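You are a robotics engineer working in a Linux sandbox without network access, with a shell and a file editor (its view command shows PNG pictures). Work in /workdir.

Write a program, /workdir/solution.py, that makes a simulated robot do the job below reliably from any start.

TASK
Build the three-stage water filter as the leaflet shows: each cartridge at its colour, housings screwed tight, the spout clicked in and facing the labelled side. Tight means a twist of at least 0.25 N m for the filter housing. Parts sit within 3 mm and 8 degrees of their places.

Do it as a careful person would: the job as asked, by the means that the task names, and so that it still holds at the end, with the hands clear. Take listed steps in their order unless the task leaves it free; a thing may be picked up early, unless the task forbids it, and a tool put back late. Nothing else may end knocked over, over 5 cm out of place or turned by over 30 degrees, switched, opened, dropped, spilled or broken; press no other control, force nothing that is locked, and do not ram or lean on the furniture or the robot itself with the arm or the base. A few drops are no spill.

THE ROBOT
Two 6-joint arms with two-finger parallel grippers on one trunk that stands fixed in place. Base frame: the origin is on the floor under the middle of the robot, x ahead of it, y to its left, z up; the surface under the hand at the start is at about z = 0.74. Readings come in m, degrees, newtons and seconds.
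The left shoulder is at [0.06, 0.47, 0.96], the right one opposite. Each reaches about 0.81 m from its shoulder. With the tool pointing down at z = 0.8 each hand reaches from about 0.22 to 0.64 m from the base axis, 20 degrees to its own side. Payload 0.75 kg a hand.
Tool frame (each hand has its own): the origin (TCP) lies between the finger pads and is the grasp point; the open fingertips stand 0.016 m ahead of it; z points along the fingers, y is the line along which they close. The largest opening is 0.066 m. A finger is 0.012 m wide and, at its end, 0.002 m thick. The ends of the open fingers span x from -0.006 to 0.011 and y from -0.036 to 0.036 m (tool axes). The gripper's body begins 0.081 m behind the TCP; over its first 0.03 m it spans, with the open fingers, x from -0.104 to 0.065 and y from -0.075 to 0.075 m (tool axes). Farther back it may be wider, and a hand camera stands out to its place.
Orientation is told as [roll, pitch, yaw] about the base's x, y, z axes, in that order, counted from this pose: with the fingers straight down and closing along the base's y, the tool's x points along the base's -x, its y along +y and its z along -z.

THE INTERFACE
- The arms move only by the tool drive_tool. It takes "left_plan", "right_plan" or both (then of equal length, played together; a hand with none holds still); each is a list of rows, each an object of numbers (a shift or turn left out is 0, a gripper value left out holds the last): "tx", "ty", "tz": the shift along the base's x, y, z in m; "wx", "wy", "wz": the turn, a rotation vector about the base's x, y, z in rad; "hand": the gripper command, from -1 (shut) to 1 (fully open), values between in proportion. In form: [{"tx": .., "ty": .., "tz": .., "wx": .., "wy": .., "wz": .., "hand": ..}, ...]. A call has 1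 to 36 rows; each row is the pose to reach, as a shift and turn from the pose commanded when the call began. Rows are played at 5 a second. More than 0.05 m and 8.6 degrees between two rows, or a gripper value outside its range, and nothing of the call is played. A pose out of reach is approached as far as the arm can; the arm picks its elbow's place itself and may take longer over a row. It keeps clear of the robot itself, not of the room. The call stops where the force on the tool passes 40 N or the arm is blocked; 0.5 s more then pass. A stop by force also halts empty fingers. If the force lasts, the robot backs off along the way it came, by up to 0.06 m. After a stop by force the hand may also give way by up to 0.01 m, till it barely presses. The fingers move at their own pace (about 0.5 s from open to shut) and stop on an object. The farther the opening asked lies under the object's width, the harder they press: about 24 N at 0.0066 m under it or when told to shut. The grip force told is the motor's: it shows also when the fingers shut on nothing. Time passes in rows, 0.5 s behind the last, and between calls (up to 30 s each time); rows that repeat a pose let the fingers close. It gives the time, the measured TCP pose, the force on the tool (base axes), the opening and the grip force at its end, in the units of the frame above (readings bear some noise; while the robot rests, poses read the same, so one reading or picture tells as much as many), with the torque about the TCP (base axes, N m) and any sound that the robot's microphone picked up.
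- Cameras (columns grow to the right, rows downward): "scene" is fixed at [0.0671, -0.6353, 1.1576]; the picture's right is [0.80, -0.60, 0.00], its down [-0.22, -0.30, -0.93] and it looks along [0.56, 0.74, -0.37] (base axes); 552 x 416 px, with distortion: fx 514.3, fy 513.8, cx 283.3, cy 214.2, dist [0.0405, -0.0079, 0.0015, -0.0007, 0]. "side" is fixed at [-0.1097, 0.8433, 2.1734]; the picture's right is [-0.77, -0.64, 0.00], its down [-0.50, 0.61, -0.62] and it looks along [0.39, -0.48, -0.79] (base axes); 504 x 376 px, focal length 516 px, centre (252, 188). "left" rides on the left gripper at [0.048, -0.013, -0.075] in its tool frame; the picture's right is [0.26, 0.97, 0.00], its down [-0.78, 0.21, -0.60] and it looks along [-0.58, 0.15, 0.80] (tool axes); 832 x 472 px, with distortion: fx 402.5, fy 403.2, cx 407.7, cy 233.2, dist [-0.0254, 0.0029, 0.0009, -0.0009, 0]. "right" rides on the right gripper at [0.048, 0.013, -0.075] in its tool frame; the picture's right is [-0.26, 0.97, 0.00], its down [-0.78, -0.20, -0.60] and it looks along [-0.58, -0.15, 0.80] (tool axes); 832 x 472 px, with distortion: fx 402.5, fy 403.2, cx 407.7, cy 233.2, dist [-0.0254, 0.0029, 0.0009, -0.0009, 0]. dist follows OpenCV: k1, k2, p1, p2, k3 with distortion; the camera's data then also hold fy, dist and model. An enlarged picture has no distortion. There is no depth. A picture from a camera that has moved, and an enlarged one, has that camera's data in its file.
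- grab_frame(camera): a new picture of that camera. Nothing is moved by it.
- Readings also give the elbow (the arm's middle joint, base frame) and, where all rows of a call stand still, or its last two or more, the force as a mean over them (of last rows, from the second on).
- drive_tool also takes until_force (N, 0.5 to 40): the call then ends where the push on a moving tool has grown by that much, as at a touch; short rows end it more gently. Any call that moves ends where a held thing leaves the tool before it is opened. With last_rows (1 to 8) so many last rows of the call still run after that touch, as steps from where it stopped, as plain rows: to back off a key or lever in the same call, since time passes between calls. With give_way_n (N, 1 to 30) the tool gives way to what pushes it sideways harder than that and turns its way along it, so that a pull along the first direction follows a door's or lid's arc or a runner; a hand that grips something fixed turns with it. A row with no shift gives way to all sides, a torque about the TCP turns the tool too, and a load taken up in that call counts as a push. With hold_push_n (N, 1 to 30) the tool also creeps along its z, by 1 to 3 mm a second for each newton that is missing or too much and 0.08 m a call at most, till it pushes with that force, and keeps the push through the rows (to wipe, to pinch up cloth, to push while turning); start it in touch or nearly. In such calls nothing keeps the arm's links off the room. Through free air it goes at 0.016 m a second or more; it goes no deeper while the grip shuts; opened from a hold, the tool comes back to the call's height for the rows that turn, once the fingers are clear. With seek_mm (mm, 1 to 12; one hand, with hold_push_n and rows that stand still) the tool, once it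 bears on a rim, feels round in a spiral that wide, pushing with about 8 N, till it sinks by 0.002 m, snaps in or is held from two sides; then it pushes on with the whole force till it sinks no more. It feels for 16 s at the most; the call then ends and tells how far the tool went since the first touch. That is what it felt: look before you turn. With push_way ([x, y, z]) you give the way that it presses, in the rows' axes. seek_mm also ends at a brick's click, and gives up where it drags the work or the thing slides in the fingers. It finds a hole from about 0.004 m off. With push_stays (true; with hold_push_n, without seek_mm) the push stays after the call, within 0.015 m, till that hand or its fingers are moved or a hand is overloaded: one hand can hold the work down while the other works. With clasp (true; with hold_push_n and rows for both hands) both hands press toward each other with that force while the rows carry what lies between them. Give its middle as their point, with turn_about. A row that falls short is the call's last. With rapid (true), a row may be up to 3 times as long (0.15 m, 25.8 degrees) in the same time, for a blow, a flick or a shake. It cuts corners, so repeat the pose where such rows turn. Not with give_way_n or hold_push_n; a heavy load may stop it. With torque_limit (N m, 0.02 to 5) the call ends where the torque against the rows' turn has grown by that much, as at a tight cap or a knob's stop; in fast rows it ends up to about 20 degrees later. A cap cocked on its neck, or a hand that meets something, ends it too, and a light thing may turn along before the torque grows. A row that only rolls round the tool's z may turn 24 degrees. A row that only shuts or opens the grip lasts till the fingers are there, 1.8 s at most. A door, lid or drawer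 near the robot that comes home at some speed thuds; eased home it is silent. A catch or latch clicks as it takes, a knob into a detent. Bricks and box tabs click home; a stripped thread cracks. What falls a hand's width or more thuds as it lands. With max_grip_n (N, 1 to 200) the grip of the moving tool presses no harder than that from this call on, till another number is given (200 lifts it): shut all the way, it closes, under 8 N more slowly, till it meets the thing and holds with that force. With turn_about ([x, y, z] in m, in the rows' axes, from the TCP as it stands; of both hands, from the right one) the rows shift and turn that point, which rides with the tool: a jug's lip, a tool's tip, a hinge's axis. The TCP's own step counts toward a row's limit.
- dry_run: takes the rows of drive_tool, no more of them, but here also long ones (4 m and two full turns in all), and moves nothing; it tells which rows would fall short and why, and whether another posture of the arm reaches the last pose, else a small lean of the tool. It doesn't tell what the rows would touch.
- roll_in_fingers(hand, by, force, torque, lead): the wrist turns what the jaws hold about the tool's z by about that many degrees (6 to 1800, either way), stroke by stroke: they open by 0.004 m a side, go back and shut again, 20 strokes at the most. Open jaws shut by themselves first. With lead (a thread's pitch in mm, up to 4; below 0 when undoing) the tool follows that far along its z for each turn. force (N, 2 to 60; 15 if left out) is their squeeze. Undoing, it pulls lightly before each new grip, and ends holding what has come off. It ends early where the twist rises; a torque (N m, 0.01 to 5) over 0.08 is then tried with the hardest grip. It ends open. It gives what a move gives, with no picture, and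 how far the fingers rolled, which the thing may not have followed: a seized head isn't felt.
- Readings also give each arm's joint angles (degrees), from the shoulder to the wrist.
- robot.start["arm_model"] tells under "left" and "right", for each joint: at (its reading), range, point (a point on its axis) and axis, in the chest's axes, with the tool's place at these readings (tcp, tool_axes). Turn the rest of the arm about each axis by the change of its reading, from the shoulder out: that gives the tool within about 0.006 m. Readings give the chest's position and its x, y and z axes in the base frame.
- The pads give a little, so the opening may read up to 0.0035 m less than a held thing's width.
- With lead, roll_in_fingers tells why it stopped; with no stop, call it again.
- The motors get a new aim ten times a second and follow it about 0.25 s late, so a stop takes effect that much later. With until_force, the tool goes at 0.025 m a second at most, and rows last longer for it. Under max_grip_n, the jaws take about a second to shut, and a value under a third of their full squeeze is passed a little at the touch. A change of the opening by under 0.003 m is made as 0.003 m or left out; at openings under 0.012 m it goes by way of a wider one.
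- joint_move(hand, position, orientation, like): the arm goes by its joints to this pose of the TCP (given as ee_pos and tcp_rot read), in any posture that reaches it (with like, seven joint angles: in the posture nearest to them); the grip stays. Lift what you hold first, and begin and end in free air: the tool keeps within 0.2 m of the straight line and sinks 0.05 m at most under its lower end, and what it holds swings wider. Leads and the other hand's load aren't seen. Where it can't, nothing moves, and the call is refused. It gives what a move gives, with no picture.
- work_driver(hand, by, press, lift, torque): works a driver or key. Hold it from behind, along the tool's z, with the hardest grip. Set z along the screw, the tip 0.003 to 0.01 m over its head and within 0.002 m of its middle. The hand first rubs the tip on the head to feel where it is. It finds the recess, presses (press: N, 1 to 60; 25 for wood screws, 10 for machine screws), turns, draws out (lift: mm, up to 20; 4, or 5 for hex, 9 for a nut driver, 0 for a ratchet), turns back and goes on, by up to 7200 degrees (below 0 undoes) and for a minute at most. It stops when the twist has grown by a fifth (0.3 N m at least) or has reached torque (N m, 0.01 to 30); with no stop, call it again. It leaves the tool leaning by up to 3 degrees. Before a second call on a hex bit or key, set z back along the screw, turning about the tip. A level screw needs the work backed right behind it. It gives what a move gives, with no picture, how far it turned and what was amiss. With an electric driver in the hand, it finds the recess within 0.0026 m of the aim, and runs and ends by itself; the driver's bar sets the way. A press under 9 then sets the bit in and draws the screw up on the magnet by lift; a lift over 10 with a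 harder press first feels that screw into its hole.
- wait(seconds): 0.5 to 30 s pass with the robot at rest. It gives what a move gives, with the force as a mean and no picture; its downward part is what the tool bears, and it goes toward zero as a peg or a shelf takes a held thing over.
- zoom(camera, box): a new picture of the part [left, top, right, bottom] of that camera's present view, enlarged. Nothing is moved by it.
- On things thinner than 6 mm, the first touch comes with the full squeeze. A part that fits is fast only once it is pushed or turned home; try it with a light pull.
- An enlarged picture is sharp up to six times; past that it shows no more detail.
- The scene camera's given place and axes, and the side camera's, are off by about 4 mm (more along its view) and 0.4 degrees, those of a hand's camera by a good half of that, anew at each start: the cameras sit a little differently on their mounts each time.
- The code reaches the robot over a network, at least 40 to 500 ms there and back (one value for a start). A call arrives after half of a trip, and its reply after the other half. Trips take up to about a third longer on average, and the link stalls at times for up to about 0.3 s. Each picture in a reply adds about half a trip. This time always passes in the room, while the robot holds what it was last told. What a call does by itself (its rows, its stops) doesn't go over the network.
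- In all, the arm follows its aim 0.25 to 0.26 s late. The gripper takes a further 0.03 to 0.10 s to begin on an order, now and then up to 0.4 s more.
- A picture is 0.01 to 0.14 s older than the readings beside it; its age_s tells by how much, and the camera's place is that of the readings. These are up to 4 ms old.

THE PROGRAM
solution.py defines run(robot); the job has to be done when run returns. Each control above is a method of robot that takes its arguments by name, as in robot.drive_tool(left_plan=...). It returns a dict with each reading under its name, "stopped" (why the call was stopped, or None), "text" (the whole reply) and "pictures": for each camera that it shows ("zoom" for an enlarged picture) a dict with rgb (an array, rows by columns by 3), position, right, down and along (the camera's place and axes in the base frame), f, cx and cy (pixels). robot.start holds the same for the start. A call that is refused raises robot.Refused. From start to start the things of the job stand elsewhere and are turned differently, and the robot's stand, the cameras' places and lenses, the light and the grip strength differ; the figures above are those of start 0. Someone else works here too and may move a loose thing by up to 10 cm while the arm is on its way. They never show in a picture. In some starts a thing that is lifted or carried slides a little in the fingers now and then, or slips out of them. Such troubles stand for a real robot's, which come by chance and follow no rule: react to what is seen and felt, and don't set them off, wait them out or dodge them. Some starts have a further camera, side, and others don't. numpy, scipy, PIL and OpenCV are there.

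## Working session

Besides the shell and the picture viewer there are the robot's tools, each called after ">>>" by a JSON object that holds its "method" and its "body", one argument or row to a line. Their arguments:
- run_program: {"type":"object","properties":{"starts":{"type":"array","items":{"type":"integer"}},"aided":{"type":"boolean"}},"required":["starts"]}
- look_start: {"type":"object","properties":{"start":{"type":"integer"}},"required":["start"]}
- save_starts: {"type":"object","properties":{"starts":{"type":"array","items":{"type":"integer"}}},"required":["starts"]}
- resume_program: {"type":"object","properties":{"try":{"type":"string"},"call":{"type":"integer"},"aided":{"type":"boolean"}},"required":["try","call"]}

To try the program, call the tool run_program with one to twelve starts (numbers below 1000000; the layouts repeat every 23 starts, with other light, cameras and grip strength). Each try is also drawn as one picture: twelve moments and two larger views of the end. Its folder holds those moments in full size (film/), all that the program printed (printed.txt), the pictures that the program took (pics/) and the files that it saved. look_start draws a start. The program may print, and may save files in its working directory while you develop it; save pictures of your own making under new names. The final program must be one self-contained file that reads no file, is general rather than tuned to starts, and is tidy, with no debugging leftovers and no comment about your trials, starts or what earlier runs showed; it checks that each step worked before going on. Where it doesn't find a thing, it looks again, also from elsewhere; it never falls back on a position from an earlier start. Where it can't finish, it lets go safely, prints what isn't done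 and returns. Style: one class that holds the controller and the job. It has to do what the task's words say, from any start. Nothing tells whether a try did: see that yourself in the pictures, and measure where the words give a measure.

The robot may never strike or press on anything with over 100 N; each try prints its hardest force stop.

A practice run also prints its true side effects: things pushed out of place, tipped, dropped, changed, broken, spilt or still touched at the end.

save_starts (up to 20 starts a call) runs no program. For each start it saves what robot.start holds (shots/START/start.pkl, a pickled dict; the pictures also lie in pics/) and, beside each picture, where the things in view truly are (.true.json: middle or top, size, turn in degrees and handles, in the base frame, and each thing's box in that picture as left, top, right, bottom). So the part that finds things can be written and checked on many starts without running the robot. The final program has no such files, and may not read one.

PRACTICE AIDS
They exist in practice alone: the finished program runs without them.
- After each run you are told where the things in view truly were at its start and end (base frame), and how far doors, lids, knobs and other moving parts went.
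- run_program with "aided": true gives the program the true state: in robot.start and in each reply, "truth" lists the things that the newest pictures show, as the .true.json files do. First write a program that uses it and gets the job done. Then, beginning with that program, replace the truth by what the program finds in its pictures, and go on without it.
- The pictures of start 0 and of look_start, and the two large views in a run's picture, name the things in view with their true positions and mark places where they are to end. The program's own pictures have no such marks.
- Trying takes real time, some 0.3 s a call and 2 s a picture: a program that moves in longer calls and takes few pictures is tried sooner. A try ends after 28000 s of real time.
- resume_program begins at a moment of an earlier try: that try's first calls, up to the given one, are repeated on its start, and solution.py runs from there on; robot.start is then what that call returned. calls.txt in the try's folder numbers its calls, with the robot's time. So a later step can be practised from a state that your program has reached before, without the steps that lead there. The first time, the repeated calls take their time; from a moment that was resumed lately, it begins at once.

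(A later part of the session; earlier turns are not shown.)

```bash
cd /workdir && cat src/60_motion.py src/70_looking.py
```

```text
HOVER, PITCH = 16 * MM, 4 * MM


class FilterBuilder:
    """The controller and the job. A step that goes wrong raises RuntimeError, and its part is tried afresh."""

    def __init__(self, robot):
        self.robot, self.random = robot, np.random.default_rng(0)
        self.troubles = (RuntimeError, robot.Refused)
        self.room, self.things, self.base = ROOM + UNSEEN, [], None
        self.sightings, self.base_places, self.drag = [], [], 16.0
        self.disturbed = self.snapped = False
        self.arms = {hand: Record(hand=hand, errors=np.zeros(17), camera_offsets=[], opening=WIDE, held=None, visited=[])
                     for hand in SIDE}
        self.read(robot.start)
        for arm in self.arms.values():
            arm.first_view = self.develop(arm, robot.start["pictures"][arm.hand])
            arm.command = arm.q

    # Moving the arms

    def read(self, reply):
        self.snapped |= "snap" in str(reply.get("heard"))
        weight = np.array([8.0] * 3 + [1.0] * 3)
        for hand, arm in self.arms.items():
            q = np.delete(reply[hand + "_joint angles"], 2) * JOINT_SIGNS[hand] * DEG
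            axes = Rotation.from_euler("xyz", reply[hand + "_tcp_rot"], degrees=True).as_matrix() @ DOWN
            arm.read_pose = pose(axes, reply[hand + "_ee_pos"])
            arm.q = q + damped_step(jacobian(hand, q) * weight[:, None], gap(arm.read_pose, forward(hand, q)) * weight, 1)
            arm.width = reply[hand + "_width"]
        return reply

    def tool(self, arm, q=None):
        return true_tool(arm.hand, arm.q if q is None else q, arm.errors)

    def posture(self, arm, T):
        return joints_for(arm.hand, inverse(mount(arm.hand, arm.errors)) @ T) - arm.errors[:6]

    def lead(self, arm, q, way, push=np.zeros(3)):
        """The command at which the soft joints, moving that way, come to rest at q while the tool pushes so hard."""
        give = COMPLIANCE * joint_loads(arm.hand, q, -push)
        return q - give + way * (FRICTION + LOAD_FRICTION * abs(give))

    def anchor(self, arm):
        """Sets the commanded pose outright, where it isn't known."""
        arm.goal, arm.way = np.clip(arm.q, *JOINT_RANGE), np.zeros(6)
        command = self.lead(arm, arm.goal, 0)
        T = forward(arm.hand, command)
        angles = Rotation.from_matrix(T[:3, :3] @ DOWN).as_euler("xyz", degrees=True)
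        like = np.insert(command * JOINT_SIGNS[arm.hand] / DEG, 2, 0)
        with suppress(self.robot.Refused):
            self.read(self.robot.joint_move(hand=arm.hand, position=T[:3, 3].tolist(), orientation=angles.tolist(),
                                            like=like.tolist()))
            arm.command = command

    def play(self, arm, commands, **options):
        for first in range(0, len(commands), 36):
            part = np.array(commands[first:first + 36])
            steps = gap(forward(arm.hand, part), forward(arm.hand, arm.command))
            rows = [dict(zip(("tx", "ty", "tz", "wx", "wy", "wz"), step), hand=2 * arm.opening / WIDE - 1)
                    for step in steps.tolist()]
            stop = self.read(self.robot.drive_tool(**{arm.hand + "_plan": rows}, **options))["stopped"]
            arm.command = arm.q if stop else part[-1]
            if stop:
                self.anchor(arm)
                raise RuntimeError(stop)

    def follow(self, arm, path, speed, push=np.zeros(3), **options):
        """Takes the arm through the postures, easing in and out."""
        path = filled([arm.goal, *path])
        if joint_margin(path).min() < -2 * DEG:
            raise RuntimeError("a move would leave the arm's reach")
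        ways = [arm.way]
        for step in np.diff(path, axis=0):
            ways.append(np.clip(ways[-1] + step / (0.15 * DEG), -1, 1))
        commands = filled([arm.command, *self.lead(arm, path[1:], np.array(ways[1:]), push)])
        poses = forward(arm.hand, commands)
        steps = gap(poses[1:], poses[:-1])
        time = np.r_[0, np.cumsum(np.maximum(norm(steps[:, :3]) / 0.044, norm(steps[:, 3:]) / (8 * DEG)) + 1e-9)]
        pace = np.convolve(np.ones(int(time[-1] / speed) + 1), np.ones(3 if time[-1] > 0.4 else 1))
        moments = np.cumsum(np.r_[pace, 0]) / pace.sum() * time[-1]
        arm.goal, arm.way = path[-1], ways[-1]
        self.play(arm, np.transpose([np.interp(moments, time, joint) for joint in commands.T]), **options)

    def line(self, arm, start, end):
        step = gap(end, start)
        count = int(max(norm(step[:3]) / 0.01, norm(step[3:]) / (4 * DEG))) + 2
        return self.posture(arm, moved(start, np.linspace(0, 1, count)[1:, None] * step))

    def glide(self, arm, T, speed=0.4, **options):
        self.follow(arm, self.line(arm, self.tool(arm, arm.goal), T), speed, **options)

    def shift(self, arm, step, speed=0.4, **options):
        self.glide(arm, moved(self.tool(arm, arm.goal), step), speed, **options)

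    def settle(self, arm, T, tip=np.zeros(3), tolerance=0.9 * MM):
        """Nudges the arm, mainly at the wrist, which sticks least, till a point on the tool is where T would have it."""
        freedom, weight = np.array([0.1, 0.4, 0.1, 1, 1, 1]), np.array([1, 1, 0.5, 0.02, 0.02, 0.02])
        for nudges in range(10):
            now = self.tool(arm)
            miss = np.r_[apply(T, tip) - apply(now, tip), gap(T, now)[3:]] * weight
            if norm(miss[:3]) < tolerance * (1 + nudges / 10):
                break
            J = jacobian(arm.hand, arm.q, tip) * weight[:, None] * freedom
            self.follow(arm, [arm.goal + 1.5 / (2 + nudges) * freedom * damped_step(J, miss, 0.004)], 0.4)

    def grip(self, arm, opening):
        arm.opening = opening
        self.play(arm, [arm.command] * 2)

    # Keeping clear

    def obstacles(self, arm, ignore=(), alone=False):
        solids, other = list(self.room), self.arms[OTHER[arm.hand]]
        if not alone:
            T, joints, _ = chain(other.hand, other.q)
            solids += placed(GRIPPER, T) + [rod(a / MM, b / MM, 45) for a, b in zip(joints[1:3], joints[2:4])]
        for thing in self.things:
            if not any(thing is spared for spared in (arm.held, *ignore)):
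                solids += placed(thing.kind.solids, thing.pose)
        return solids

    def surroundings(self, part):
        """What stands on or beside the table, apart from the part."""
        return ROOM[1:] + [solid for thing in self.things if thing is not part for solid in placed(thing.kind.solids, thing.pose)]

    def clearance(self, arm, postures, opening=None, ignore=(), working=False):
        """How far the arm and its load are from all else. In working postures the fingertips may touch down, and neither
        the load counts nor the other arm, which will make way."""
        T, joints, _ = chain(arm.hand, postures + arm.errors[:6])
        balls = np.vstack([PALM, finger_balls(arm.width if opening is None else opening)])
        if arm.held and not working:
            balls = np.vstack([balls, np.insert(apply(arm.grasp, arm.held.kind.marks), 3, 0, 1)])
        raised = working * np.clip(balls[:, [Z]] + 4 * MM, 0, 9 * MM) * UP
        forearm = np.linspace(joints[..., 2, :], joints[..., 3, :], 8, axis=-2)
        points = apply(mount(arm.hand, arm.errors), np.concatenate([apply(T, balls[:, :3]) + raised, forearm], -2))
        return (distance_to(self.obstacles(arm, ignore, working), points) - np.r_[balls[:, 3], [0.04] * 8]).min(-1)

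    def ease(self, arm, tools, back, opening, ignore):
        """How well the arm can come to each tool pose from that far back: near 1 is comfortably, 0 only just."""
        postures = self.posture(arm, moved(tools, np.multiply.outer([0, 0.5, 1], back + 0 * tools[..., :3, 3])))
        ease = joint_margin(postures).min(0) / (7 * DEG)
        inside = ease > 0
        room = self.clearance(arm, postures[:, inside], opening, ignore, working=True).min(0)
        ease[inside] = np.minimum(ease[inside], room / (5 * MM))
        return np.tanh(ease)

    def route(self, arm, goal):
        """A way to the posture, raised as far as it needs to be to stay clear; None if there is none."""
        ends, best, least = np.array([arm.goal, goal]), None, np.inf
        for attempt in range(60):
            out = self.random.normal(UP, 0.25, (2, 3)) * self.random.uniform(0, 3 * MM * attempt, (2, 1))
            near = self.posture(arm, moved(self.tool(arm, ends), out))
            near = np.where(joint_margin(near)[:, None] > 0, near, ends)
            rise = self.random.uniform(0.2, 1, (2, 1)) * min(attempt, 35) * DEG
            high = np.clip(near + rise * np.array([[0, -1, 0, 0, np.cos(q[3]), 0] for q in near]), *JOINT_RANGE)
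            path = filled([arm.goal, near[0], *high, near[1], goal])
            room = self.clearance(arm, path)
            gone = np.r_[0, np.cumsum(norm(np.diff(forward(arm.hand, path)[:, :3, 3], axis=0)))]
            wanted = np.minimum(room[0] + 0.1 * gone, room[-1] + 0.1 * (gone[-1] - gone)) - 1 * MM
            lack = (np.minimum(wanted, 0.022) - room).max()
            if lack <= 0:
                return path
            if lack < least and room.min() > min(room[0] - 1 * MM, room[-1] - 1 * MM, 8 * MM):
                best, least = path, lack
        return best

    def travel(self, arm, T):
        path = self.route(arm, self.posture(arm, T))
        if path is None:
            raise RuntimeError("there is no clear way for the arm")
        self.follow(arm, path, 0.7 if arm.held else 1)

    def park(self, arm):
        rest = pose(tool_axes(0, 0), [0.3, 0.48 * SIDE[arm.hand], 1.02])
        if norm(gap(rest, self.tool(arm))[:3]) > 0.03:
            self.travel(arm, rest)

    def make_way(self, arm):
        self.park(self.arms[OTHER[arm.hand]])

    # Looking

    def develop(self, arm, picture):
        axes = Rotation.from_matrix(np.transpose([picture["right"], picture["down"], picture["along"]])).as_matrix()
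        arm.camera_offsets.append(picture["position"] - apply(arm.read_pose, CAMERA_MOUNT[arm.hand][:3, 3]))
        told = pose(axes, picture["position"] - np.median(arm.camera_offsets, 0))
        arm.q = joints_for(arm.hand, told @ inverse(CAMERA_MOUNT[arm.hand]))
        K = np.array([[picture["f"], 0, picture["cx"]], [0, picture.get("fy", picture["f"]), picture["cy"]], [0, 0, 1]])
        rgb = np.ascontiguousarray(picture["rgb"], np.uint8)
        if "dist" in picture:
            maps = cv2.initUndistortRectifyMap(K, np.array(picture["dist"], float), None, K, rgb.shape[1::-1], cv2.CV_32FC1)
            rgb = cv2.remap(rgb, *maps, cv2.INTER_CUBIC, borderMode=cv2.BORDER_REPLICATE)
        view = Record(arm=arm, q=arm.q, camera=true_camera(arm.hand, arm.q, arm.errors), rgb=rgb,
                      focus=K.diagonal()[:2], centre=K[:2, 2])
        view.free = free_of_fingers(view, self.tool(arm), arm.width)
        return view

    def look(self, arm, points=None):
        """A new view, enlarged to the points if there are any."""
        if points is not None:
            size = np.array(arm.first_view.free.shape[::-1])
            pixels = project(arm.first_view, points, true_camera(arm.hand, arm.q, arm.errors)).clip(0, size)
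            half = size * np.clip(((np.ptp(pixels, axis=0) + 50) / size).max(), 0.25, 1) / 2
            if half[0] < 0.42 * size[0]:
                middle = np.clip((pixels.min(0) + pixels.max(0)) / 2, half, size - half)
                box = np.r_[middle - half, middle + half].astype(int).tolist()
                return self.develop(arm, self.robot.zoom(camera=arm.hand, box=box)["pictures"]["zoom"])
        return self.develop(arm, self.robot.grab_frame(camera=arm.hand)["pictures"][arm.hand])

    def take_vantage(self, arm, points, weights=1, distances=(0.16, 0.3), steepest=1, ignore=()):
        """Moves the camera to where it sees most of the points, from a new side and in a new posture."""
        count, draw = 3000, self.random.uniform
        targets = points[self.random.integers(len(points), size=count)]
        axes = tool_axes(bearing(targets - shoulder(arm.hand)) + draw(-0.8, 0.8, count), draw(-10, 50, count) * DEG,
                         draw(-np.pi, np.pi, count)) @ CAMERA_MOUNT[arm.hand][:3, :3]
        sight = unit(axes @ [0, -0.15, 1])
        cameras = pose(axes, targets - sight * draw(*distances, (count, 1)))
        postures = self.posture(arm, cameras @ inverse(CAMERA_MOUNT[arm.hand]))
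        usable = np.nonzero((joint_margin(postures) > 4 * DEG) & (sight[:, Z] < -0.55) & (sight[:, Z] > -steepest))[0][:200]
        usable = usable[self.clearance(arm, postures[usable]) > 0.025]
        obstacles = self.obstacles(arm, ignore)[len(self.room):]
        middle, scores = points.mean(0), []
        last_side = unit(true_camera(arm.hand, arm.q, arm.errors)[:3, 3] - middle)
        for camera, q in zip(cameras[usable], postures[usable]):
            seen = shown(arm.first_view, points, camera) & (norm(points - camera[:3, 3]) < 1.3 * distances[1])
            novelty = min([1] + [norm((q - earlier) * [2, 2, 2, 1, 1, 0.5]) for earlier in arm.visited[-8:]])
            scores.append(np.mean(seen * weights) * (1 + novelty + min(0.7, norm(unit(camera[:3, 3] - middle) - last_side))))
        best = np.argsort(scores)[:-40:-1]
        clear = [1.01 - hidden(obstacles, points, camera[:3, 3]).mean() for camera in cameras[usable[best]]]
        for k in usable[best[np.argsort(-np.take(scores, best) * clear)[:5]]]:
            path = self.route(arm, postures[k])
            if path is not None:
                arm.visited.append(postures[k])
                return self.follow(arm, path, 1)
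        raise RuntimeError("the camera can't be brought to look there")

    def survey(self, arm, middle, reach, count):
        """Views that together cover the table around a place."""
        grid = xyz(*np.mgrid[0.22:0.76:0.03, -0.6:0.61:0.03], TABLE + 0.04).reshape(-1, 3)
        grid = grid[norm(grid[:, :2] - middle[:2]) < reach]
        weights, views = 1.2 - norm(grid[:, :2] - middle[:2]) / reach, []
        for _ in range(count):
            self.take_vantage(arm, grid, weights, (0.26, 0.4))
            views.append(self.look(arm))
            weights[shown(views[-1], grid)] *= 0.35
        return views

    def calibrate(self):
        """Fits both arms' errors, and the places where the base has stood, to all sightings of the base."""
        x = np.r_[self.arms["left"].errors, self.arms["right"].errors, np.ravel(self.base_places)]
        prior = np.r_[ERROR_SPREAD ** -2, ERROR_SPREAD ** -2, np.zeros(len(x) - 34)]
        for _ in range(3):
            information, slope = np.diag(prior + 1e-3), prior * x
            for s in self.sightings:
                used = np.r_[np.arange(17) + 17 * (s.hand == "right"), 34 + 3 * s.place + np.arange(3)]
                miss, J = linearised(lambda v: gap(inverse(flat_pose(v[:, 17:])) @ true_camera(s.hand, s.q, v[:, :17]),
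                                                   s.camera) @ s.weight.T, x[used])
                s.trust = 1 / (1 + miss @ miss / 40)
                information[np.ix_(used, used)] += s.trust * J.T @ J
                slope[used] += s.trust * J.T @ miss
            x = x - np.linalg.solve(information, slope)
        self.arms["left"].errors, self.arms["right"].errors = x[:17], x[17:34]
        self.base_places = list(x[34:].reshape(-1, 3))
        self.base.pose = flat_pose(self.base_places[-1])

    def note_base(self, view):
        """Adds the view to the calibration if it shows the base's holes."""
        sighting = sight_base(view)
        if not sighting:
            return False
        seen = true_camera(view.arm.hand, view.q, view.arm.errors) @ inverse(sighting.camera)
        if not self.base:
            self.base = self.add(BASE, seen)
        if self.base.unsettled:
            self.base_places.append(flat_place(seen))
            self.base.unsettled = False
        sighting.hand, sighting.q, sighting.place = view.arm.hand, view.q, len(self.base_places) - 1
        self.sightings.append(sighting)
        self.calibrate()
        if sighting.trust < 0.15:
            self.sightings.pop()
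            self.calibrate()
            raise RuntimeError("the base isn't where it was")
        return True

    def study_base(self, arm, count):
        for _ in range(3 * count):
            points = apply(self.base.pose, np.vstack([HOLES[::2], xyz(NECKS, LABELS, DECK), [SOCKET, 0, NECK_TOP]]))
            self.take_vantage(arm, points, distances=(0.18, 0.34), ignore=[self.base])
            count -= self.note_base(self.look(arm, None if self.base.unsettled else points))
            if not count:
                return
        raise RuntimeError("the base isn't seen well enough")

    def add(self, kind, T):
        self.things.append(Record(kind=kind, pose=T, place=None, tight=None, unsettled=True))
        return self.things[-1]

    def explore(self):
        """Looks the table over from a safe height and calibrates both arms."""
        views = []
        for arm in self.arms.values():
            self.anchor(arm)
            self.park(arm)
        for arm in self.arms.values():
            views += self.survey(arm, xyz(0.52, 0.31 * SIDE[arm.hand], TABLE), 0.26, 4)
            for _ in range(12):
                views += self.survey(arm, xyz(0.5, 0, TABLE), 0.25, 1)
                if self.note_base(views[-1]) or self.base:
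                    break
            else:
                raise RuntimeError("the base isn't to be seen")
            self.study_base(arm, 6)
            self.park(arm)
        self.study_base(self.arms["left"], 1)
        for view in views:
            view.camera = true_camera(view.arm.hand, view.q, view.arm.errors)
        return views
```

```bash
cd /workdir && cat src/75_stock.py src/80_base.py src/90_job.py src/55_slide.py
```

```text
    # Keeping stock

    def screens(self, part, T):
        return [solid for thing in self.things for solid in placed(thing.kind.solids, T if thing is part else thing.pose)]

    def recognise(self, part, guesses, views, spread=0.01, least_edges=0.55, least_colours=0.1):
        """Fits the part's outline from each guess, and takes the best pose as the part's if it is good enough."""
        kind, best = part.kind, 0
        for T in guesses:
            T = refine(kind.edges, T, views, self.screens(part, T), [spread] * 3 + [15 * spread] * 3)
            edges, colours = edge_match(kind.edges, T, views, 1.5 * MM, self.screens(part, T)), colour_match(kind, T, views)
            score = (edges - 0.1 * np.sin(tilt(T))) * (1 + colours)
            if edges > least_edges and colours > least_colours and score > best:
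                best, part.pose = score, T
        return best > 0

    def spot(self, part, views, middle, reach, askew=False):
        kind, guesses = part.kind, []
        twins = [centre(kind, thing.pose) for thing in self.things if thing.kind is kind and thing is not part]
        for rest in kind.rests:
            guesses += [T for T in resting_poses(kind, rest, views, middle, reach, askew, self.random)
                        if all(norm(centre(kind, T) - twin) > 0.04 for twin in twins)][:3]
        return self.recognise(part, guesses, views, least_edges=0.58, least_colours=0.35)

    def onlooker(self, point):
        """The free arm that is best placed to look at the point; the other one makes way."""
        arm = min((arm for arm in self.arms.values() if not arm.held),
                  key=lambda arm: norm(point - shoulder(arm.hand)) + 0.5 * norm(point - self.tool(arm)[:3, 3]))
        self.make_way(arm)
        return arm

    def search(self, part):
        """Looks for the part from a safe height: around where it was, then all over the table."""
        for arm in self.arms.values():
            self.park(arm)
        last, room, self.room = centre(part.kind, part.pose), self.room, ROOM + UNSEEN
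        try:
            for middle, reach in [(last, 0.14), (last, 0.2)] + [(xyz(0.45, y, TABLE), 0.28) for y in (0, 0.35, -0.35)]:
                views = self.survey(self.onlooker(middle), middle, reach, 3 + (reach > 0.15))
                if any(self.spot(part, views, middle, reach, askew) for askew in (False, True)):
                    return
        finally:
            self.room = room
        raise RuntimeError(f"the {part.kind.name} isn't to be seen")

    def inspect(self, part):
        """Whether two close views show the part about where it is thought to be."""
        points, middle = apply(part.pose, part.kind.marks), centre(part.kind, part.pose)
        arm, views = self.onlooker(middle), []
        for _ in range(2):
            self.take_vantage(arm, points, steepest=0.88, ignore=[part])
            views.append(self.look(arm, points))
        attitude = moved(part.pose, -xyz(*middle[:2], TABLE + 0.025))
        return self.recognise(part, [part.pose], views, least_edges=0.7) or self.recognise(
            part, [part.pose, *resting_poses(part.kind, attitude, views, middle, 0.025, True, self.random)[:4]], views)

    def locate(self, part):
        if not self.inspect(part):
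            self.search(part)
            if not self.inspect(part):
                raise RuntimeError(f"the {part.kind.name} isn't seen well enough")

    def take_stock(self):
        self.things, self.base, self.sightings, self.base_places = [], None, [], []
        views = self.explore()
        for hand, kinds in (("left", [TRAY, *CARTRIDGES] + [RING] * 3), ("right", [TRAY] + [HOUSING] * 3 + [SPOUT])):
            middle = xyz(0.5, 0.3 * SIDE[hand], TABLE)
            for kind in kinds:
                thing = self.add(kind, pose(place=middle))
                if not self.spot(thing, [view for view in views if view.arm.hand == hand], middle, 0.27):
                    self.search(thing)
                if kind is TRAY:
                    tray = thing
                elif kind is RING:
                    thing.bar = tray.pose[:3, Y]
                elif kind is SPOUT:
                    self.add(SLEEVE, thing.pose)
        self.room = ROOM
        return True

    def check_base(self):
        """Looks whether the base is still in its place; if it isn't, what is fitted to it has gone along."""
        before = self.base.pose
        try:
            self.locate(self.base)
        finally:
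            after = flat_pose(flat_place(self.base.pose))
            shifted = norm(apply(after, HOLES) - apply(before, HOLES)).max() > 1.5 * MM
            self.base.pose, self.base.unsettled = after if shifted else before, shifted or self.base.unsettled
            for thing in self.things:
                if thing.place is not None:
                    thing.pose = self.base.pose @ inverse(before) @ thing.pose

    # Bringing the base within reach

    def slides(self):
        """Slides of one neck that the base has room for, in the order of how well a few more would then place it."""
        grid = xyz(*np.mgrid[0:1:0.004, -1:1:0.004, TABLE + 0.012:TABLE + 0.03:0.016])
        chart = distance_to(self.surroundings(self.base), grid, 0.1).min(-1)
        places, costs = slide_results(flat_place(self.base.pose), chart)
        moves = np.argwhere(np.isfinite(costs) & (np.arange(len(SLIDE_LENGTHS)) % 2 == 1)[:, None, None])
        places, costs = places[tuple(moves.T)], costs[tuple(moves.T)]
        merits = costs
        for extra in (0.004, 0.008, 0.012):
            further, later = (a.reshape(-1, *a.shape[3:]) for a in slide_results(places, chart))
            places, merits = further[later.argmin(0), range(len(moves))], np.minimum(merits, later.min(0) + extra)
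        for length, neck, way in moves[np.argsort(merits + 0.05 * costs)]:
            yield neck, SLIDE_WAYS[way], SLIDE_LENGTHS[length]

    def plan_slide(self):
        """The jaws hold a neck firmly only along the line on which they close."""
        for neck, way, length in self.slides():
            skew, lean, roll = (a.ravel() * DEG for a in np.meshgrid([-22, -11, 0, 11, 22], range(-50, 51, 10), [0, 180]))
            tools = pose(tool_axes(bearing(way) + np.pi / 2 + skew, lean, roll),
                         apply(self.base.pose, xyz(NECKS[neck], 0, DECK + 9 * MM + 4 * MM * abs(lean)))) @ pose(place=-FINGERTIP)
            pull = way * length
            options = []
            for arm in self.arms.values():
                ease = np.minimum(self.ease(arm, tools, 0.05 * UP, WIDE, ()),
                                  self.ease(arm, moved(tools, pull), 0.05 * UP, WIDE, [self.base]))
                waist_lever = abs(np.cross(tools[0, :3, 3] - shoulder(arm.hand), way)[Z])
                merit = np.where(ease > 0.2, ease - abs(skew) - 0.3 * abs(lean) - 5 * waist_lever, -np.inf)
                options.append((merit.max(), arm, tools[merit.argmax()], pull))
            merit, *plan = max(options, key=lambda option: option[0])
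            if merit > -np.inf:
                return plan
        raise RuntimeError("the base can't be slid within reach")

    def slide_base(self):
        arm, T, pull = self.plan_slide()
        self.make_way(arm)
        self.travel(arm, moved(T, 0.05 * UP))
        self.glide(arm, T, 0.3)
        self.settle(arm, T, FINGERTIP, 1.5 * MM)
        self.grip(arm, 0)
        self.base.unsettled = True
        if abs(arm.width - 46 * MM) > 5 * MM:
            raise RuntimeError("the fingers missed the base's neck")
        offset = np.cross(T[:3, 3] - self.base.pose[:3, 3], unit(pull))[Z]
        share = unit(pull) / np.hypot(1, offset / PIVOT)
        try:
            self.shift(arm, pull, 0.14, push=self.drag * share)
            self.drag = min(range(12, 28), key=lambda force: norm(self.lead(arm, arm.q, arm.way, force * share) - arm.command))
            self.anchor(arm)
        except RuntimeError:
            self.drag = min(self.drag + 5, 28)
        self.base.pose = moved(self.base.pose, gap(self.tool(arm), T)[:3] * [1, 1, 0])
        self.grip(arm, WIDE)
        self.shift(arm, 0.05 * UP)
        self.study_base(arm, 2)

    def fetch_base(self):
        """Slides the base once if it has to be; whether it is within reach. Less will do the more slides it has taken."""
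        if overreach(flat_place(self.base.pose)) > (len(self.base_places) - 10) * MM:
            self.slide_base()
            return False
        for arm in self.arms.values():
            self.make_way(arm)
            self.study_base(arm, 4)
        return True

    # The job

    def fit(self, part):
        """Takes the next step with the part, going by where it is seen; whether it is home."""
        kind, held = part.kind, self.holder()
        if not held:
            self.locate(part)
        taken = [thing.place for thing in self.things if thing.kind is kind and thing is not part]
        seats = [(x, self.base.pose @ pose(ACROSS.T, [x, 0, kind.seat])) for x in kind.places if x not in taken]
        place, seat = max(seats, key=lambda option: norm(gap(part.pose, option[1])[:2]) < 0.02)
        miss, play = gap(part.pose, seat), kind.release - kind.seat
        if (held or part.tight is False or norm(miss[:2]) > 6 * MM or abs(miss[Z]) > play + 11 * MM
                or tilt(part.pose) > 25 * DEG or kind is SPOUT and abs(miss[5]) > 6 * DEG):
            if part.place is not None:
                part.place = None
                raise RuntimeError(f"the {kind.name} doesn't sit right")
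            if self.carry(part, moved(seat, play * UP) @ kind.turns, kind.entry - kind.release + HOVER):
                part.place = place
            return False
        part.place = place
        if kind is RING and miss[Z] > 2.2 * MM:
            self.press_ring(part, seat)
        elif kind is HOUSING and (miss[Z] > 3 * MM or not part.tight):
            part.tight = self.screw(part, seat)
        elif kind is SPOUT and not self.snapped:
            self.click(part)
        else:
            return miss[Z] < 3 * MM
        return False

    def uncovered(self):
        """The cartridges that stand on the base with no housing over them."""
        covered = [thing.place for thing in self.things if thing.kind is HOUSING]
        return [thing for thing in self.things for kind in CARTRIDGES if thing.kind is kind and thing.place not in covered]

    def persist(self, step, *arguments):
        """Repeats the step till it is done. After any trouble the hands withdraw, and the base is looked at again."""
        upset = False
        for _ in range(18):
            try:
                if upset:
                    self.withdraw()
                    if self.room is ROOM:
                        self.check_base()
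                upset = False
                if step(*arguments):
                    return True
            except self.troubles as trouble:
                print(f"Trying again, since {trouble}.")
                upset = self.disturbed = True
        return False

    def assemble(self, kind):
        """Fits one part of that kind and, if that didn't go smoothly, sees to what may have been knocked meanwhile."""
        part = min((thing for thing in self.things if thing.kind is kind and thing.place is None),
                   key=lambda thing: (tilt(thing.pose) > 1, thing.pose[X, 3]))
        self.disturbed = False
        return self.persist(self.fit, part) and all(self.persist(self.fit, other) for other in self.uncovered() if self.disturbed)

    def run(self):
        """Does the steps in the leaflet's order."""
        kinds = [RING] * 3 + CARTRIDGES[::-1] + [HOUSING] * 3 + [SPOUT]
        if self.persist(self.take_stock) and self.persist(self.fetch_base):
            while kinds and self.assemble(kinds[0]):
                kinds.pop(0)
        print("Not fitted: " + ", ".join(kind.name for kind in kinds) + "." if kinds else "The filter is built.")
        self.withdraw()
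        for arm in self.arms.values():
            with suppress(*self.troubles):
                if arm.held:
                    self.set_down(arm, self.resting_places(arm.held))
                self.park(arm)


def run(robot):
    FilterBuilder(robot).run()


# Sliding the base by a neck.

SLIDE_WAYS, SLIDE_LENGTHS = circle(18), np.arange(1, 11) * 0.01
PIVOT = 0.11


def overreach(places):
    """By how much a base at those places is too far: each neck has to be under one upright hand and within the reach
    of both leaning ones, and the socket under the right hand. That is easy only with the labels toward the robot."""
    spots = apply(flat_pose(places), xyz(np.r_[NECKS, SOCKET], 0, 0))[..., :2]
    left, right = (norm(spots - shoulder(hand)[:2]) for hand in SIDE)
    turned = np.maximum(abs(wrap(np.asarray(places)[..., 2] + np.pi / 2)) - 45 * DEG, 0)
    return np.concatenate([np.minimum(left, right)[..., :3] - 0.555, np.maximum(left, right)[..., :3] - 0.675,
                           right[..., 3:] - 0.545], -1).max(-1) + 0.08 * turned


def slide_results(places, chart):
    """Where the base ends and how bad that is, by length, neck and way. The chart holds the room all over the table."""
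    spread = (1,) * (np.ndim(places) - 1)
    necks, ways = NECKS.reshape(3, 1, *spread, 1), SLIDE_WAYS[:, :2].reshape(-1, *spread, 2)
    path = [np.broadcast_to(places, (3, len(ways), *np.shape(places)))]
    doable = []
    for step in np.diff(SLIDE_LENGTHS, prepend=0):
        lever = necks * rot(Z, path[-1][..., 2])[..., :2, X]
        neck = path[-1][..., :2] + lever + step * ways
        across = ways @ [[0, -1], [1, 0]]
        yaw = path[-1][..., 2] + step * dot(lever, across) / (PIVOT ** 2 + dot(lever, lever))
        path.append(np.concatenate([neck - necks * rot(Z, yaw)[..., :2, X], yaw[..., None]], -1))
        share = 1 / np.hypot(1, dot(lever, across) / PIVOT)
        doable.append(np.any([(norm(out + lean * across) < 0.61) & (abs(dot(out, across)) * share < 0.42)
                              for out in (neck - shoulder(hand)[:2] for hand in SIDE) for lean in (-0.14, 0, 0.14)], 0))
    discs = np.vstack([xyz(np.arange(-100, 101, 25), 0, 50), xyz([-150, -150, 150, 150], [-50, 50, -50, 50], 0)]) * MM
    cells = np.round((apply(flat_pose(path), discs) + [0, 1, 0]) / 0.004).astype(int).clip(0)
    room = (chart[cells[..., X].clip(0, len(chart) - 1), cells[..., Y]] - discs[:, 2]).min(-1)
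    barred = np.cumsum((room[1:] < np.minimum(room[0] - 3 * MM, 0.018)) | ~np.array(doable), 0) > 0
    cost = np.maximum(overreach(path[1:]), -0.02) + 0.4 * np.maximum(0.04 - room[1:], 0)
    return np.array(path[1:]), np.where(barred, np.inf, cost)
```

```bash
cd /workdir && cat dev/devc.py dev/off.py tmp/ih.py tools/out.sh tools/recs2.py tools/sub.py dev/fake.py tools/fake.sh
```

```text
from prog import *
import sys, prog, pickle, time, traceback
np.set_printoptions(precision=2,suppress=True,linewidth=200)
KINDS={'white':CARTRIDGES[0],'black':CARTRIDGES[1],'orange':CARTRIDGES[2],'sealing':RING,'filter housing':HOUSING,'filter spout':SPOUT,'tray':TRAY,'filter base':BASE}
def known(t): return any((n in t['name'] if n=='tray' else t['name'].startswith(n)) for n in KINDS)
def true_thing(t):
    kind=[k for n,k in KINDS.items() if (n in t['name'] if n=='tray' else t['name'].startswith(n))][-1]; c=np.array(t['centre']); yaw=t['yaw']*DEG
    if kind is TRAY: T=flat_pose([c[0],c[1],yaw+np.pi/2])
    elif kind is BASE: T=flat_pose([c[0],c[1],yaw])
    elif kind is SPOUT: T=pose(rot(Z,yaw-np.pi/2),c)@pose(place=[-.028,0,-.0745])
    elif t['tilt']>45: T=pose(rot(Z,yaw)@rot(Y,np.pi/2),c)@pose(place=-UP*kind.height/2)
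    else: T=pose(place=c-UP*kind.height/2)
    return kind,T
import builtins
def divert():
    f=open('out.txt','w',buffering=1); real=builtins.print
    def pr(*a,**k): k['file']=f; real(*a,**k)
    globals()['print']=pr; prog.print=pr; return pr
class Log:
    def __init__(s,robot): s.r=robot; s.start=robot.start; s.Refused=robot.Refused; s.log=[]; s.n=0; s.last=robot.start
    def __getattr__(s,name):
        def f(**kw):
            s.n+=1; r=s.last=getattr(s.r,name)(**kw)
            s.log.append(dict(n=s.n,call=name,kw=kw,r={k:v for k,v in r.items() if k!='pictures'},cpu=time.process_time())); return r
        return f
class Dev(FilterBuilder):
    def __init__(s,robot):
        s.meta=[]; s.recs=[]; s.tag='start'; super().__init__(Log(robot))
    def read(s,r):
        s.reply=r
        if r.get('heard'): print('HEARD',s.robot.n,r['heard'])
        return super().read(r)
    def persist(s,step,*a):
        s.tag={'take_stock':'explore','fetch_base':'drag'}.get(step.__name__,'job'); ok=super().persist(step,*a)
        print('STEP',s.robot.n,a[0].kind.name if a else step.__name__,'ok' if ok else 'FAILED','t%.0f'%s.reply['t'],'' if a else np.round(flat_place(s.base.pose)*[1000,1000,1/DEG]),'' if a else 'trust %s'%np.sort([x.trust for x in s.sightings])[:4]); return ok
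    def note_base(s,v):
        ok=super().note_base(v)
        if not ok and s.base or ok and s.sightings[-1].trust<.45: print(' note',s.robot.n,ok and '%.2f'%s.sightings[-1].trust)
        return ok
    def search(s,part): print('SEARCH',s.robot.n,part.kind.name); super().search(part)
    def plan_slide(s):
        arm,T,pull=p=super().plan_slide(); print('SLIDE',s.robot.n,np.round(flat_place(s.base.pose)*[1000,1000,1/DEG]),arm.hand[0],'%.0f@%.0f l%.0f drag %d'%(norm(pull)*1000,bearing(pull)/DEG,180-tilt(T)/DEG,s.drag)); return p
    def stroke(s,arm,seat,span,speed,limit):
        r=super().stroke(arm,seat,span,speed,limit); s.strokes.append('%s%s'%(limit,'!' if r else '')); return r
    def screw(s,*a):
        s.strokes=[]; r=super().screw(*a); print('SCREW',s.robot.n,r,*s.strokes); return r
    def click(s,*a):
        n=s.robot.n; r=super().click(*a); print('CLICK',n,s.robot.n,r,[round(e['r']['right_contact_force'][2]) for e in s.robot.log[n:]]); return r
    def press_ring(s,*a): print('PRESS',s.robot.n); super().press_ring(*a)
    def develop(s,arm,picture):
        v=super().develop(arm,picture); v.n=s.robot.n
        s.meta.append(dict(n=s.robot.n,hand=arm.hand,q=v.q,errors=arm.errors.copy(),width=arm.width,tag=s.tag,truth=s.robot.last.get('truth'),zoom='dist' not in picture,
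                           things=[(t.kind.name,t.pose.copy()) for t in s.things],held=arm.held and (arm.held.kind.name,arm.grasp.copy())))
        return v
    def truth(s,name='',cam='side'):
        return [t for t in s.robot.grab_frame(camera=cam)['truth'] if name in t['name']]
    def all_truth(s):
        d={}
        for r in [s.robot.start]+[e['r'] for e in s.robot.log]:
            for t in filter(known,r.get('truth') or []): d[t['name'],tuple(np.round(np.array(t['centre'])/.02))]=t
        return list(d.values())
    def say(s,a,tag=''):
        r=s.reply; T=s.tool(a); h=a.hand
        extra=[f'{k}: {v}' for k,v in r.items() if not k.startswith(('left_','right_','chest')) and k not in('t','text','truth','pictures') and 'allow a turn' not in k and v]
        print(tag,h[0],s.robot.n,np.round(apply(inverse(s.base.pose),T[:3,3])*1000,1) if s.base else '','q6 %.0f w %.1f'%(a.q[5]/DEG,a.width*1000),r[h+'_finger_force'],'F',r[h+'_contact_force'],'tz',r[h+'_ft_torque'][2],*[x[:110] for x in extra])
    def rel(s,kind,T):
        """estimate and truth of the centre, both in the base's frame"""
        if s.base is None: return ''
        e=apply(inverse(s.base.pose),centre(kind,T)); out='est %s t%.1f'%(np.round(e*1000,1),tilt(T)/DEG)+(' yaw %.1f'%(wrap(bearing(T[:,X])-bearing(s.base.pose[:,X])+np.pi/2)/DEG) if kind is SPOUT else '')
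        tr=s.robot.last.get('truth')
        for t in tr or []:
            if t['name']=='filter base': s.tb=true_thing(t)[1]
        if tr and hasattr(s,'tb'):
            c=[(apply(inverse(s.tb),centre(*true_thing(t)))-e,t['tilt']) for t in tr if known(t) and true_thing(t)[0].name==kind.name]
            if c: d,t=min(c,key=lambda x:norm(x[0])); out+=' true-est %s t%.1f'%(np.round(d*1000,1),t)
        return out
    def recognise(s,part,guesses,views,*a,**k):
        ok=super().recognise(part,guesses,views,*a,**k); K,T=part.kind,part.pose
        if not ok or sys._getframe(1).f_code.co_name!='pick' and s.tag!='explore': print(' rec',s.robot.n,sys._getframe(1).f_code.co_name,K.name,'OK' if ok else 'FAIL','e%.2f c%.2f'%(edge_match(K.edges,T,views,1.5*MM,s.screens(part,T)),colour_match(K,T,views)),s.rel(K,T))
        s.recs.append(dict(n=[v.n for v in views],kind=K.name,guesses=np.array(guesses),pose=T,ok=ok,by=sys._getframe(1).f_code.co_name,index=[t is part for t in s.things].index(True),things=[(t.kind.name,t.pose.copy()) for t in s.things]))
        return ok
    def settle(s,arm,T,tip=np.zeros(3),*a,**k):
        n=s.robot.n; m=lambda:np.round((apply(s.tool(arm),tip)-apply(T,tip))*1000,1); m0=m(); super().settle(arm,T,tip,*a,**k); s.robot.n-n>3 and print('  settle',n,arm.hand[0],m0,'->',m(),s.robot.n-n)
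    def pick(s,part,arm,stance,hold):
        h=part.kind.holds[hold]; aim=stance@h
        print('HOLD',s.robot.n,part.kind.name,arm.hand,'lean %.0f/%.0f camz %.1f z%.0f'%(180-tilt(part.pose@aim)/DEG,180-tilt(h)/DEG,h[2,0],h[2,3]*1000),'q',np.round(s.posture(arm,part.pose@aim)/DEG),'slant %.0f'%(np.arcsin(aim[2,1])/DEG)); return super().pick(part,arm,stance,hold)
    def anchor(s,arm):
        if s.reply.get('stopped') and 'torque' not in s.reply['stopped']: s.say(arm,'STOP')
        super().anchor(arm)
    def let_go(s,arm,*a,**k):
        super().let_go(arm,*a,**k)
    def save(s):
        pickle.dump(dict(log=s.robot.log,meta=s.meta,recs=s.recs,errors={h:a.errors for h,a in s.arms.items()},places=s.base_places),open('log.pkl','wb')); print('cpu %.0f calls %d t %.0f'%(time.process_time(),s.robot.n,s.reply['t']))
    def dump(s,name):
        pickle.dump({k:v for k,v in s.__dict__.items() if k not in('robot','meta','recs','troubles')},open(f'/workdir/tmp/{name}.pkl','wb')); print('DUMP',name,s.robot.n)
    def load(s,name):
        d=pickle.load(open(f'/workdir/tmp/{name}.pkl','rb')); s.__dict__.update(d); s.room=ROOM
        for t in s.things: t.kind=KN[t.kind.name]
        s.read(s.robot.wait(seconds=.5))
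        for a in s.arms.values(): s.anchor(a)
KN={k.name:k for k in (RING,*CARTRIDGES,HOUSING,SPOUT,TRAY,BASE,SLEEVE)}
import sys; sys.path[:0]=['/workdir/dev','/workdir/tools']
from devc import *
import glob, json
from mont import mont
def loadpic(f):
    p=json.load(open(f[:-4]+'.json')); p={k:(np.array(v,float) if isinstance(v,list) else v) for k,v in p.items()}; p['rgb']=cv2.imread(f)[:,:,::-1].copy(); return p
class Run:
    def __init__(s,name):
        s.name=name; s.dir='/workdir/runs/'+name; s.__dict__.update(pickle.load(open(s.dir+'/log.pkl','rb')))
        F=sorted((f for f in glob.glob(s.dir+'/pics/*.png') if '/000_' not in f),key=lambda f:int(f.split('/')[-1].split('_')[0]))
        N=[e['n'] for e in s.log if e['call'] in('grab_frame','zoom')]; s.files=dict(zip(N,F[len(F)-len(N):])); s.m={m['n']:m for m in s.meta if m['n']}
    def view(s,n,final=False):
        m=s.m[n]; p=loadpic(s.files[n]); err=s.errors[m['hand']] if final else m['errors']
        K=np.array([[p["f"],0,p["cx"]],[0,p.get("fy",p["f"]),p["cy"]],[0,0,1]]); rgb=p['rgb']
        if 'dist' in p: rgb=cv2.remap(rgb,*cv2.initUndistortRectifyMap(K,p['dist'],None,K,rgb.shape[1::-1],cv2.CV_32FC1),cv2.INTER_CUBIC,borderMode=cv2.BORDER_REPLICATE)
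        v=Record(n=n,arm=Record(hand=m['hand'],errors=err),q=m['q'],camera=true_camera(m['hand'],m['q'],err),tool=true_tool(m['hand'],m['q'],err),rgb=rgb,focus=K.diagonal()[:2],centre=K[:2,2],m=m)
        v.free=free_of_fingers(v,v.tool,m['width']); return v
    def survey(s): return [s.view(n,True) for n,m in s.m.items() if m['tag']=='explore' and not m['zoom']]
    def things(s):
        d={}
        for m in s.meta:
            if m['tag'] in('start','explore'):
                for t in m['truth'] or []:
                    if known(t): d[t['name'],tuple(np.round(np.array(t['centre'])/.02))]=t
        return [Record(kind=k,pose=T) for k,T in map(true_thing,d.values())]
def patch(v,centre,size,pts=(),out=260,label='',cols=None):
    u=project(v,np.array([centre]))[0]; r=size/2*v.focus[0]/apply(inverse(v.camera),centre)[2]; k=out/(2*r)
    M=np.array([[k,0,out/2-k*u[0]],[0,k,out/2-k*u[1]]]); im=cv2.warpAffine(np.ascontiguousarray(v.rgb[...,::-1]),M,(out,out),flags=cv2.INTER_CUBIC)
    for i,p in enumerate(np.reshape(pts,(-1,2))): cv2.circle(im,tuple(np.round(M@[*p,1]).astype(int).clip(-9999,9999).tolist()),1,(0,255,0) if cols is None else cols[i],-1)
    cv2.putText(im,label,(2,12),0,.4,(0,0,0),3); cv2.putText(im,label,(2,12),0,.4,(0,255,255),1); return im
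def sheet(ims,cols,out='/workdir/tmp/a.png'):
    ims=list(ims); ims+=[ims[0]*0]*(-len(ims)%cols); cv2.imwrite(out,np.vstack([np.hstack(ims[i:i+cols]) for i in range(0,len(ims),cols)]))
def oldviews(run,only=None):
    import kin
    out={}
    for p in kin.runpics('/workdir/runs/'+run):
        h=p['cam']; k=int(p['file'].split('/')[-1][:3])
        if h not in SIDE or (only and k not in only): continue
        R=Run.__new__(Run); n=p['e']['note'][h]; R.m={k:dict(hand=h,q=n['q'],errors=n['err'],width=n['width'])}; R.files={k:p['file']}; out[k]=R.view(k)
    np.set_printoptions(precision=2); return out
def overlay(v,kind,T,centre,size,out=400,label='',screens=(),edges=None):
    pts,px,nr,ok=outline(kind.edges if edges is None else edges,T,v); ok&=shown(v,pts)&~hidden(placed(kind.solids,T)+list(screens),pts,v.camera[:3,3])
    return patch(v,apply(T,centre),size,px[ok],out,label)
import sys; sys.path.insert(0,'dev')
from off import *
import os
for run in sorted(glob.glob('runs/%s*'%sys.argv[1])):
    R=Run(os.path.basename(run)); out=[]; cnt={}
    for r in R.recs:
        if r['by']=='measure_held':
            K=KN[r['kind']]; key=(K.name,r['ok']); cnt[key]=cnt.get(key,0)+1
            if cnt[key]>(1 if r['ok'] else 10) or not r['ok'] and cnt[key] not in(1,2,3,10): continue
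            v=R.view(r['n'][0]); c=FilterBuilder.__new__(FilterBuilder); c.things=[Record(kind=KN[k],pose=T) for k,T in r['things']]; p=c.things[r['index']]; g=r['guesses'][0]; t0=time.time()
            ok=c.recognise(p,[g,*slipped_poses(K,v.tool,inverse(v.tool)@g,v,np.random.default_rng(0))[:3]],[v],4*MM,.42)
            tr=min((t for t in v.m['truth'] if known(t) and true_thing(t)[0] is K),key=lambda t:norm(t['centre']-centre(K,p.pose)))
            mid=apply(p.pose,[.028,0,.0745]) if K is SPOUT else centre(K,p.pose)
            print(R.name[-1],v.n,K.name[:5],r['ok'],ok,'e%.2f'%edge_match(K.edges,p.pose,[v],1.5*MM,c.screens(p,p.pose)),'moved',np.round((centre(K,p.pose)-centre(K,r['pose']))*1000,1),'err',np.round((tr['centre']-mid)*1000),'t%.0f/%d'%(tilt(p.pose)/DEG,tr['tilt']),'%.1fs'%(time.time()-t0))
#!/bin/bash
# out.sh RUNPREFIX [grep args]
p=$1; shift
for d in /workdir/runs/$p*; do echo "== $(basename $d)"; sed 's/sealing //; s/ cartridge//; s/  */ /g; s/\[ /[/g; s/ \]/]/g; s/measure_held/held/; s/true-est/d/' $d/out.txt | grep -E "${1:-.}" | cut -c1-${W:-170}; done; date +%H:%M
"""recs2.py SIZE run:n ...: overlays across runs"""
import sys; sys.path[:0]=['/workdir/dev','/workdir/tools']
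from recs import *
out=int(sys.argv[1]); ims=[]
for a in sys.argv[2:]:
    name,n=a.split(':'); R=Run(name); r=[r for r in R.recs if r['n'][-1]==int(n)][-1]
    for n in r['n']: ims.append(draw(R.view(n),KN[r['kind']],r['pose'] if r['ok'] else r['guesses'][0],out,f"{name} {n} {r['by']} {'' if r['ok'] else 'FAIL'}"))
sheet(ims,min(len(ims),1300//out))
def sub(p,*pairs):
    p='/workdir/'+p; s=open(p).read()
    for a,b in zip(pairs[::2],pairs[1::2]):
        assert a in s,(p,a)
        s=s.replace(a,b)
    open(p,'w').write(s)
def between(p,a,b,new):
    p='/workdir/'+p; s=open(p).read(); i=s.index(a); j=s.index(b,i+1) if b else len(s); open(p,'w').write(s[:i]+new+s[j:])
"""kinematic dry run of the whole job; vision replaced by belief"""
import sys; sys.path[:0]=['/workdir/dev','/workdir/tools']
from devc import *
from truth import truth
prog.slipped_poses=lambda *a:[]
class Fake(FilterBuilder):
    def __init__(s,st,seed=0):
        super().__init__(Record(Refused=KeyError,start=pickle.load(open(f'/workdir/shots/{st}/start.pkl','rb')))); s.room=ROOM; s.out=[]; s.rows=0; s.calls=0; s.random=np.random.default_rng(seed)
        for a in s.arms.values():
            if seed: a.errors=s.random.normal(size=17)*ERROR_SPREAD
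            a.q=s.posture(a,pose(tool_axes(0,0),[0.3,0.48*SIDE[a.hand],1.02])); s.anchor(a)
        tr=truth(st)
        for t in tr:
            th=s.add(*true_thing(t))
            if th.kind is BASE: s.base=th; th.unsettled=False; s.base_places=[flat_place(th.pose)]
            if th.kind is RING: th.bar=rot(Z,t['yaw']*DEG+np.pi/2)[:,Y]
            if th.kind is SPOUT: s.add(SLEEVE,th.pose)
        names=[t['name'] for t in tr]; r=[t for t in tr if 'ring' in t['name'] or 'filter cartridge' in t['name']]
        if 'cartridge tray' not in names: s.add(TRAY,flat_pose([*np.mean([t['centre'] for t in r],0)[:2],r[0]['yaw']*DEG+np.pi/2]))
        if 'housing tray' not in names:
            t=[t for t in tr if 'spout' in t['name']][0]; s.add(TRAY,flat_pose([*t['centre'][:2],t['yaw']*DEG+np.pi/2])@pose(place=[0,.055,0]))
    def anchor(s,a): a.goal=a.command=a.q; a.way=np.zeros(6)
    def play(s,a,commands,**o):
        a.q=a.goal; a.command=commands[-1]; s.rows+=len(commands); s.calls+=1
        if a.opening: a.width=a.opening
        elif not a.held:
            t=min(s.things,key=lambda t:distance_to(placed(t.kind.solids,t.pose),apply(s.tool(a),FINGERTIP))+(t.kind is TRAY)); a.width=getattr(t.kind,'width',.046)
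        if 'torque_limit' in o: raise RuntimeError('torque')
    def look(s,a,points=None): return None
    def recognise(s,part,guesses,*a,**k): part.pose=guesses[0]; return True
    def note_base(s,v):
        if s.base.unsettled: s.base_places.append(0)
        s.base.unsettled=False; return True
    def take_stock(s): return True
    def confirm_base(s,*a): pass
    def plan_slide(s):
        arm,T,pull=plan=super().plan_slide(); p=flat_place(s.base.pose); n=apply(inverse(s.base.pose)@T,FINGERTIP)[0]
        for i in range(20):
            lever=n*rot(Z,p[2])[:2,0]; d=pull[:2]/20; sw=(lever[0]*d[1]-lever[1]*d[0])/(.11**2+n*n)
            p=np.r_[p[:2]+lever+d-n*rot(Z,p[2]+sw)[:2,0],p[2]+sw]
        s.next=flat_pose(p+s.random.normal(size=3)*[.003,.003,.03]); s.out.append('.'); return plan
    def study_base(s,arm,n):
        if hasattr(s,'next'): s.base.pose=s.next
        super().study_base(arm,min(n,1))
    def set_down(s,arm,p): part=arm.held; super().set_down(arm,p); s.out.append(' down%s t%.0f'%(part.pose[:2,3],tilt(part.pose)/DEG))
    def pick(s,part,arm,stance,hold):
        h=part.kind.holds[hold]; aim=stance@h
        s.out.append(' %s%s%s%.0f/%.0f%s%.0f'%(part.kind.name[0] if part.kind is not RING else 'r','L' if tilt(part.pose)>1 else '',arm.hand[0].upper(),180-tilt(part.pose@aim)/DEG,180-tilt(h)/DEG,'^' if h[2,0]>.01 else '_',h[2,3]*1000)); return super().pick(part,arm,stance,hold)
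if __name__=='__main__':
    seed=int(sys.argv[1])
    for st in map(int,sys.argv[2:]):
        c=Fake(st,seed); t0=time.time(); prog.print=lambda m:c.out.append(' !'+m.replace('Trying again, since ','')) if not c.out or m[-20:] not in c.out[-1] else None
        try: c.run()
        except ValueError as e: c.out.append(' ValueError %s'%e)
        print(st,np.round(flat_place(c.base.pose)*[1000,1000,1/DEG]),''.join(c.out).split(' !Not')[0],'| %d calls %.0fs cpu %.0f'%(c.calls,c.rows/5+c.calls*.8,time.time()-t0),flush=True)
#!/bin/bash
cd /workdir; export OMP_NUM_THREADS=1; python3 dev/fake.py $1 0 1 2 3 4 5 6 7 8 9 > tmp/f1.txt 2>&1 & python3 dev/fake.py $1 10 11 12 13 14 15 16 17 18 19 > tmp/f2.txt 2>&1; wait; cat tmp/f1.txt tmp/f2.txt | sed 's/  */ /g' | cut -c1-260
```

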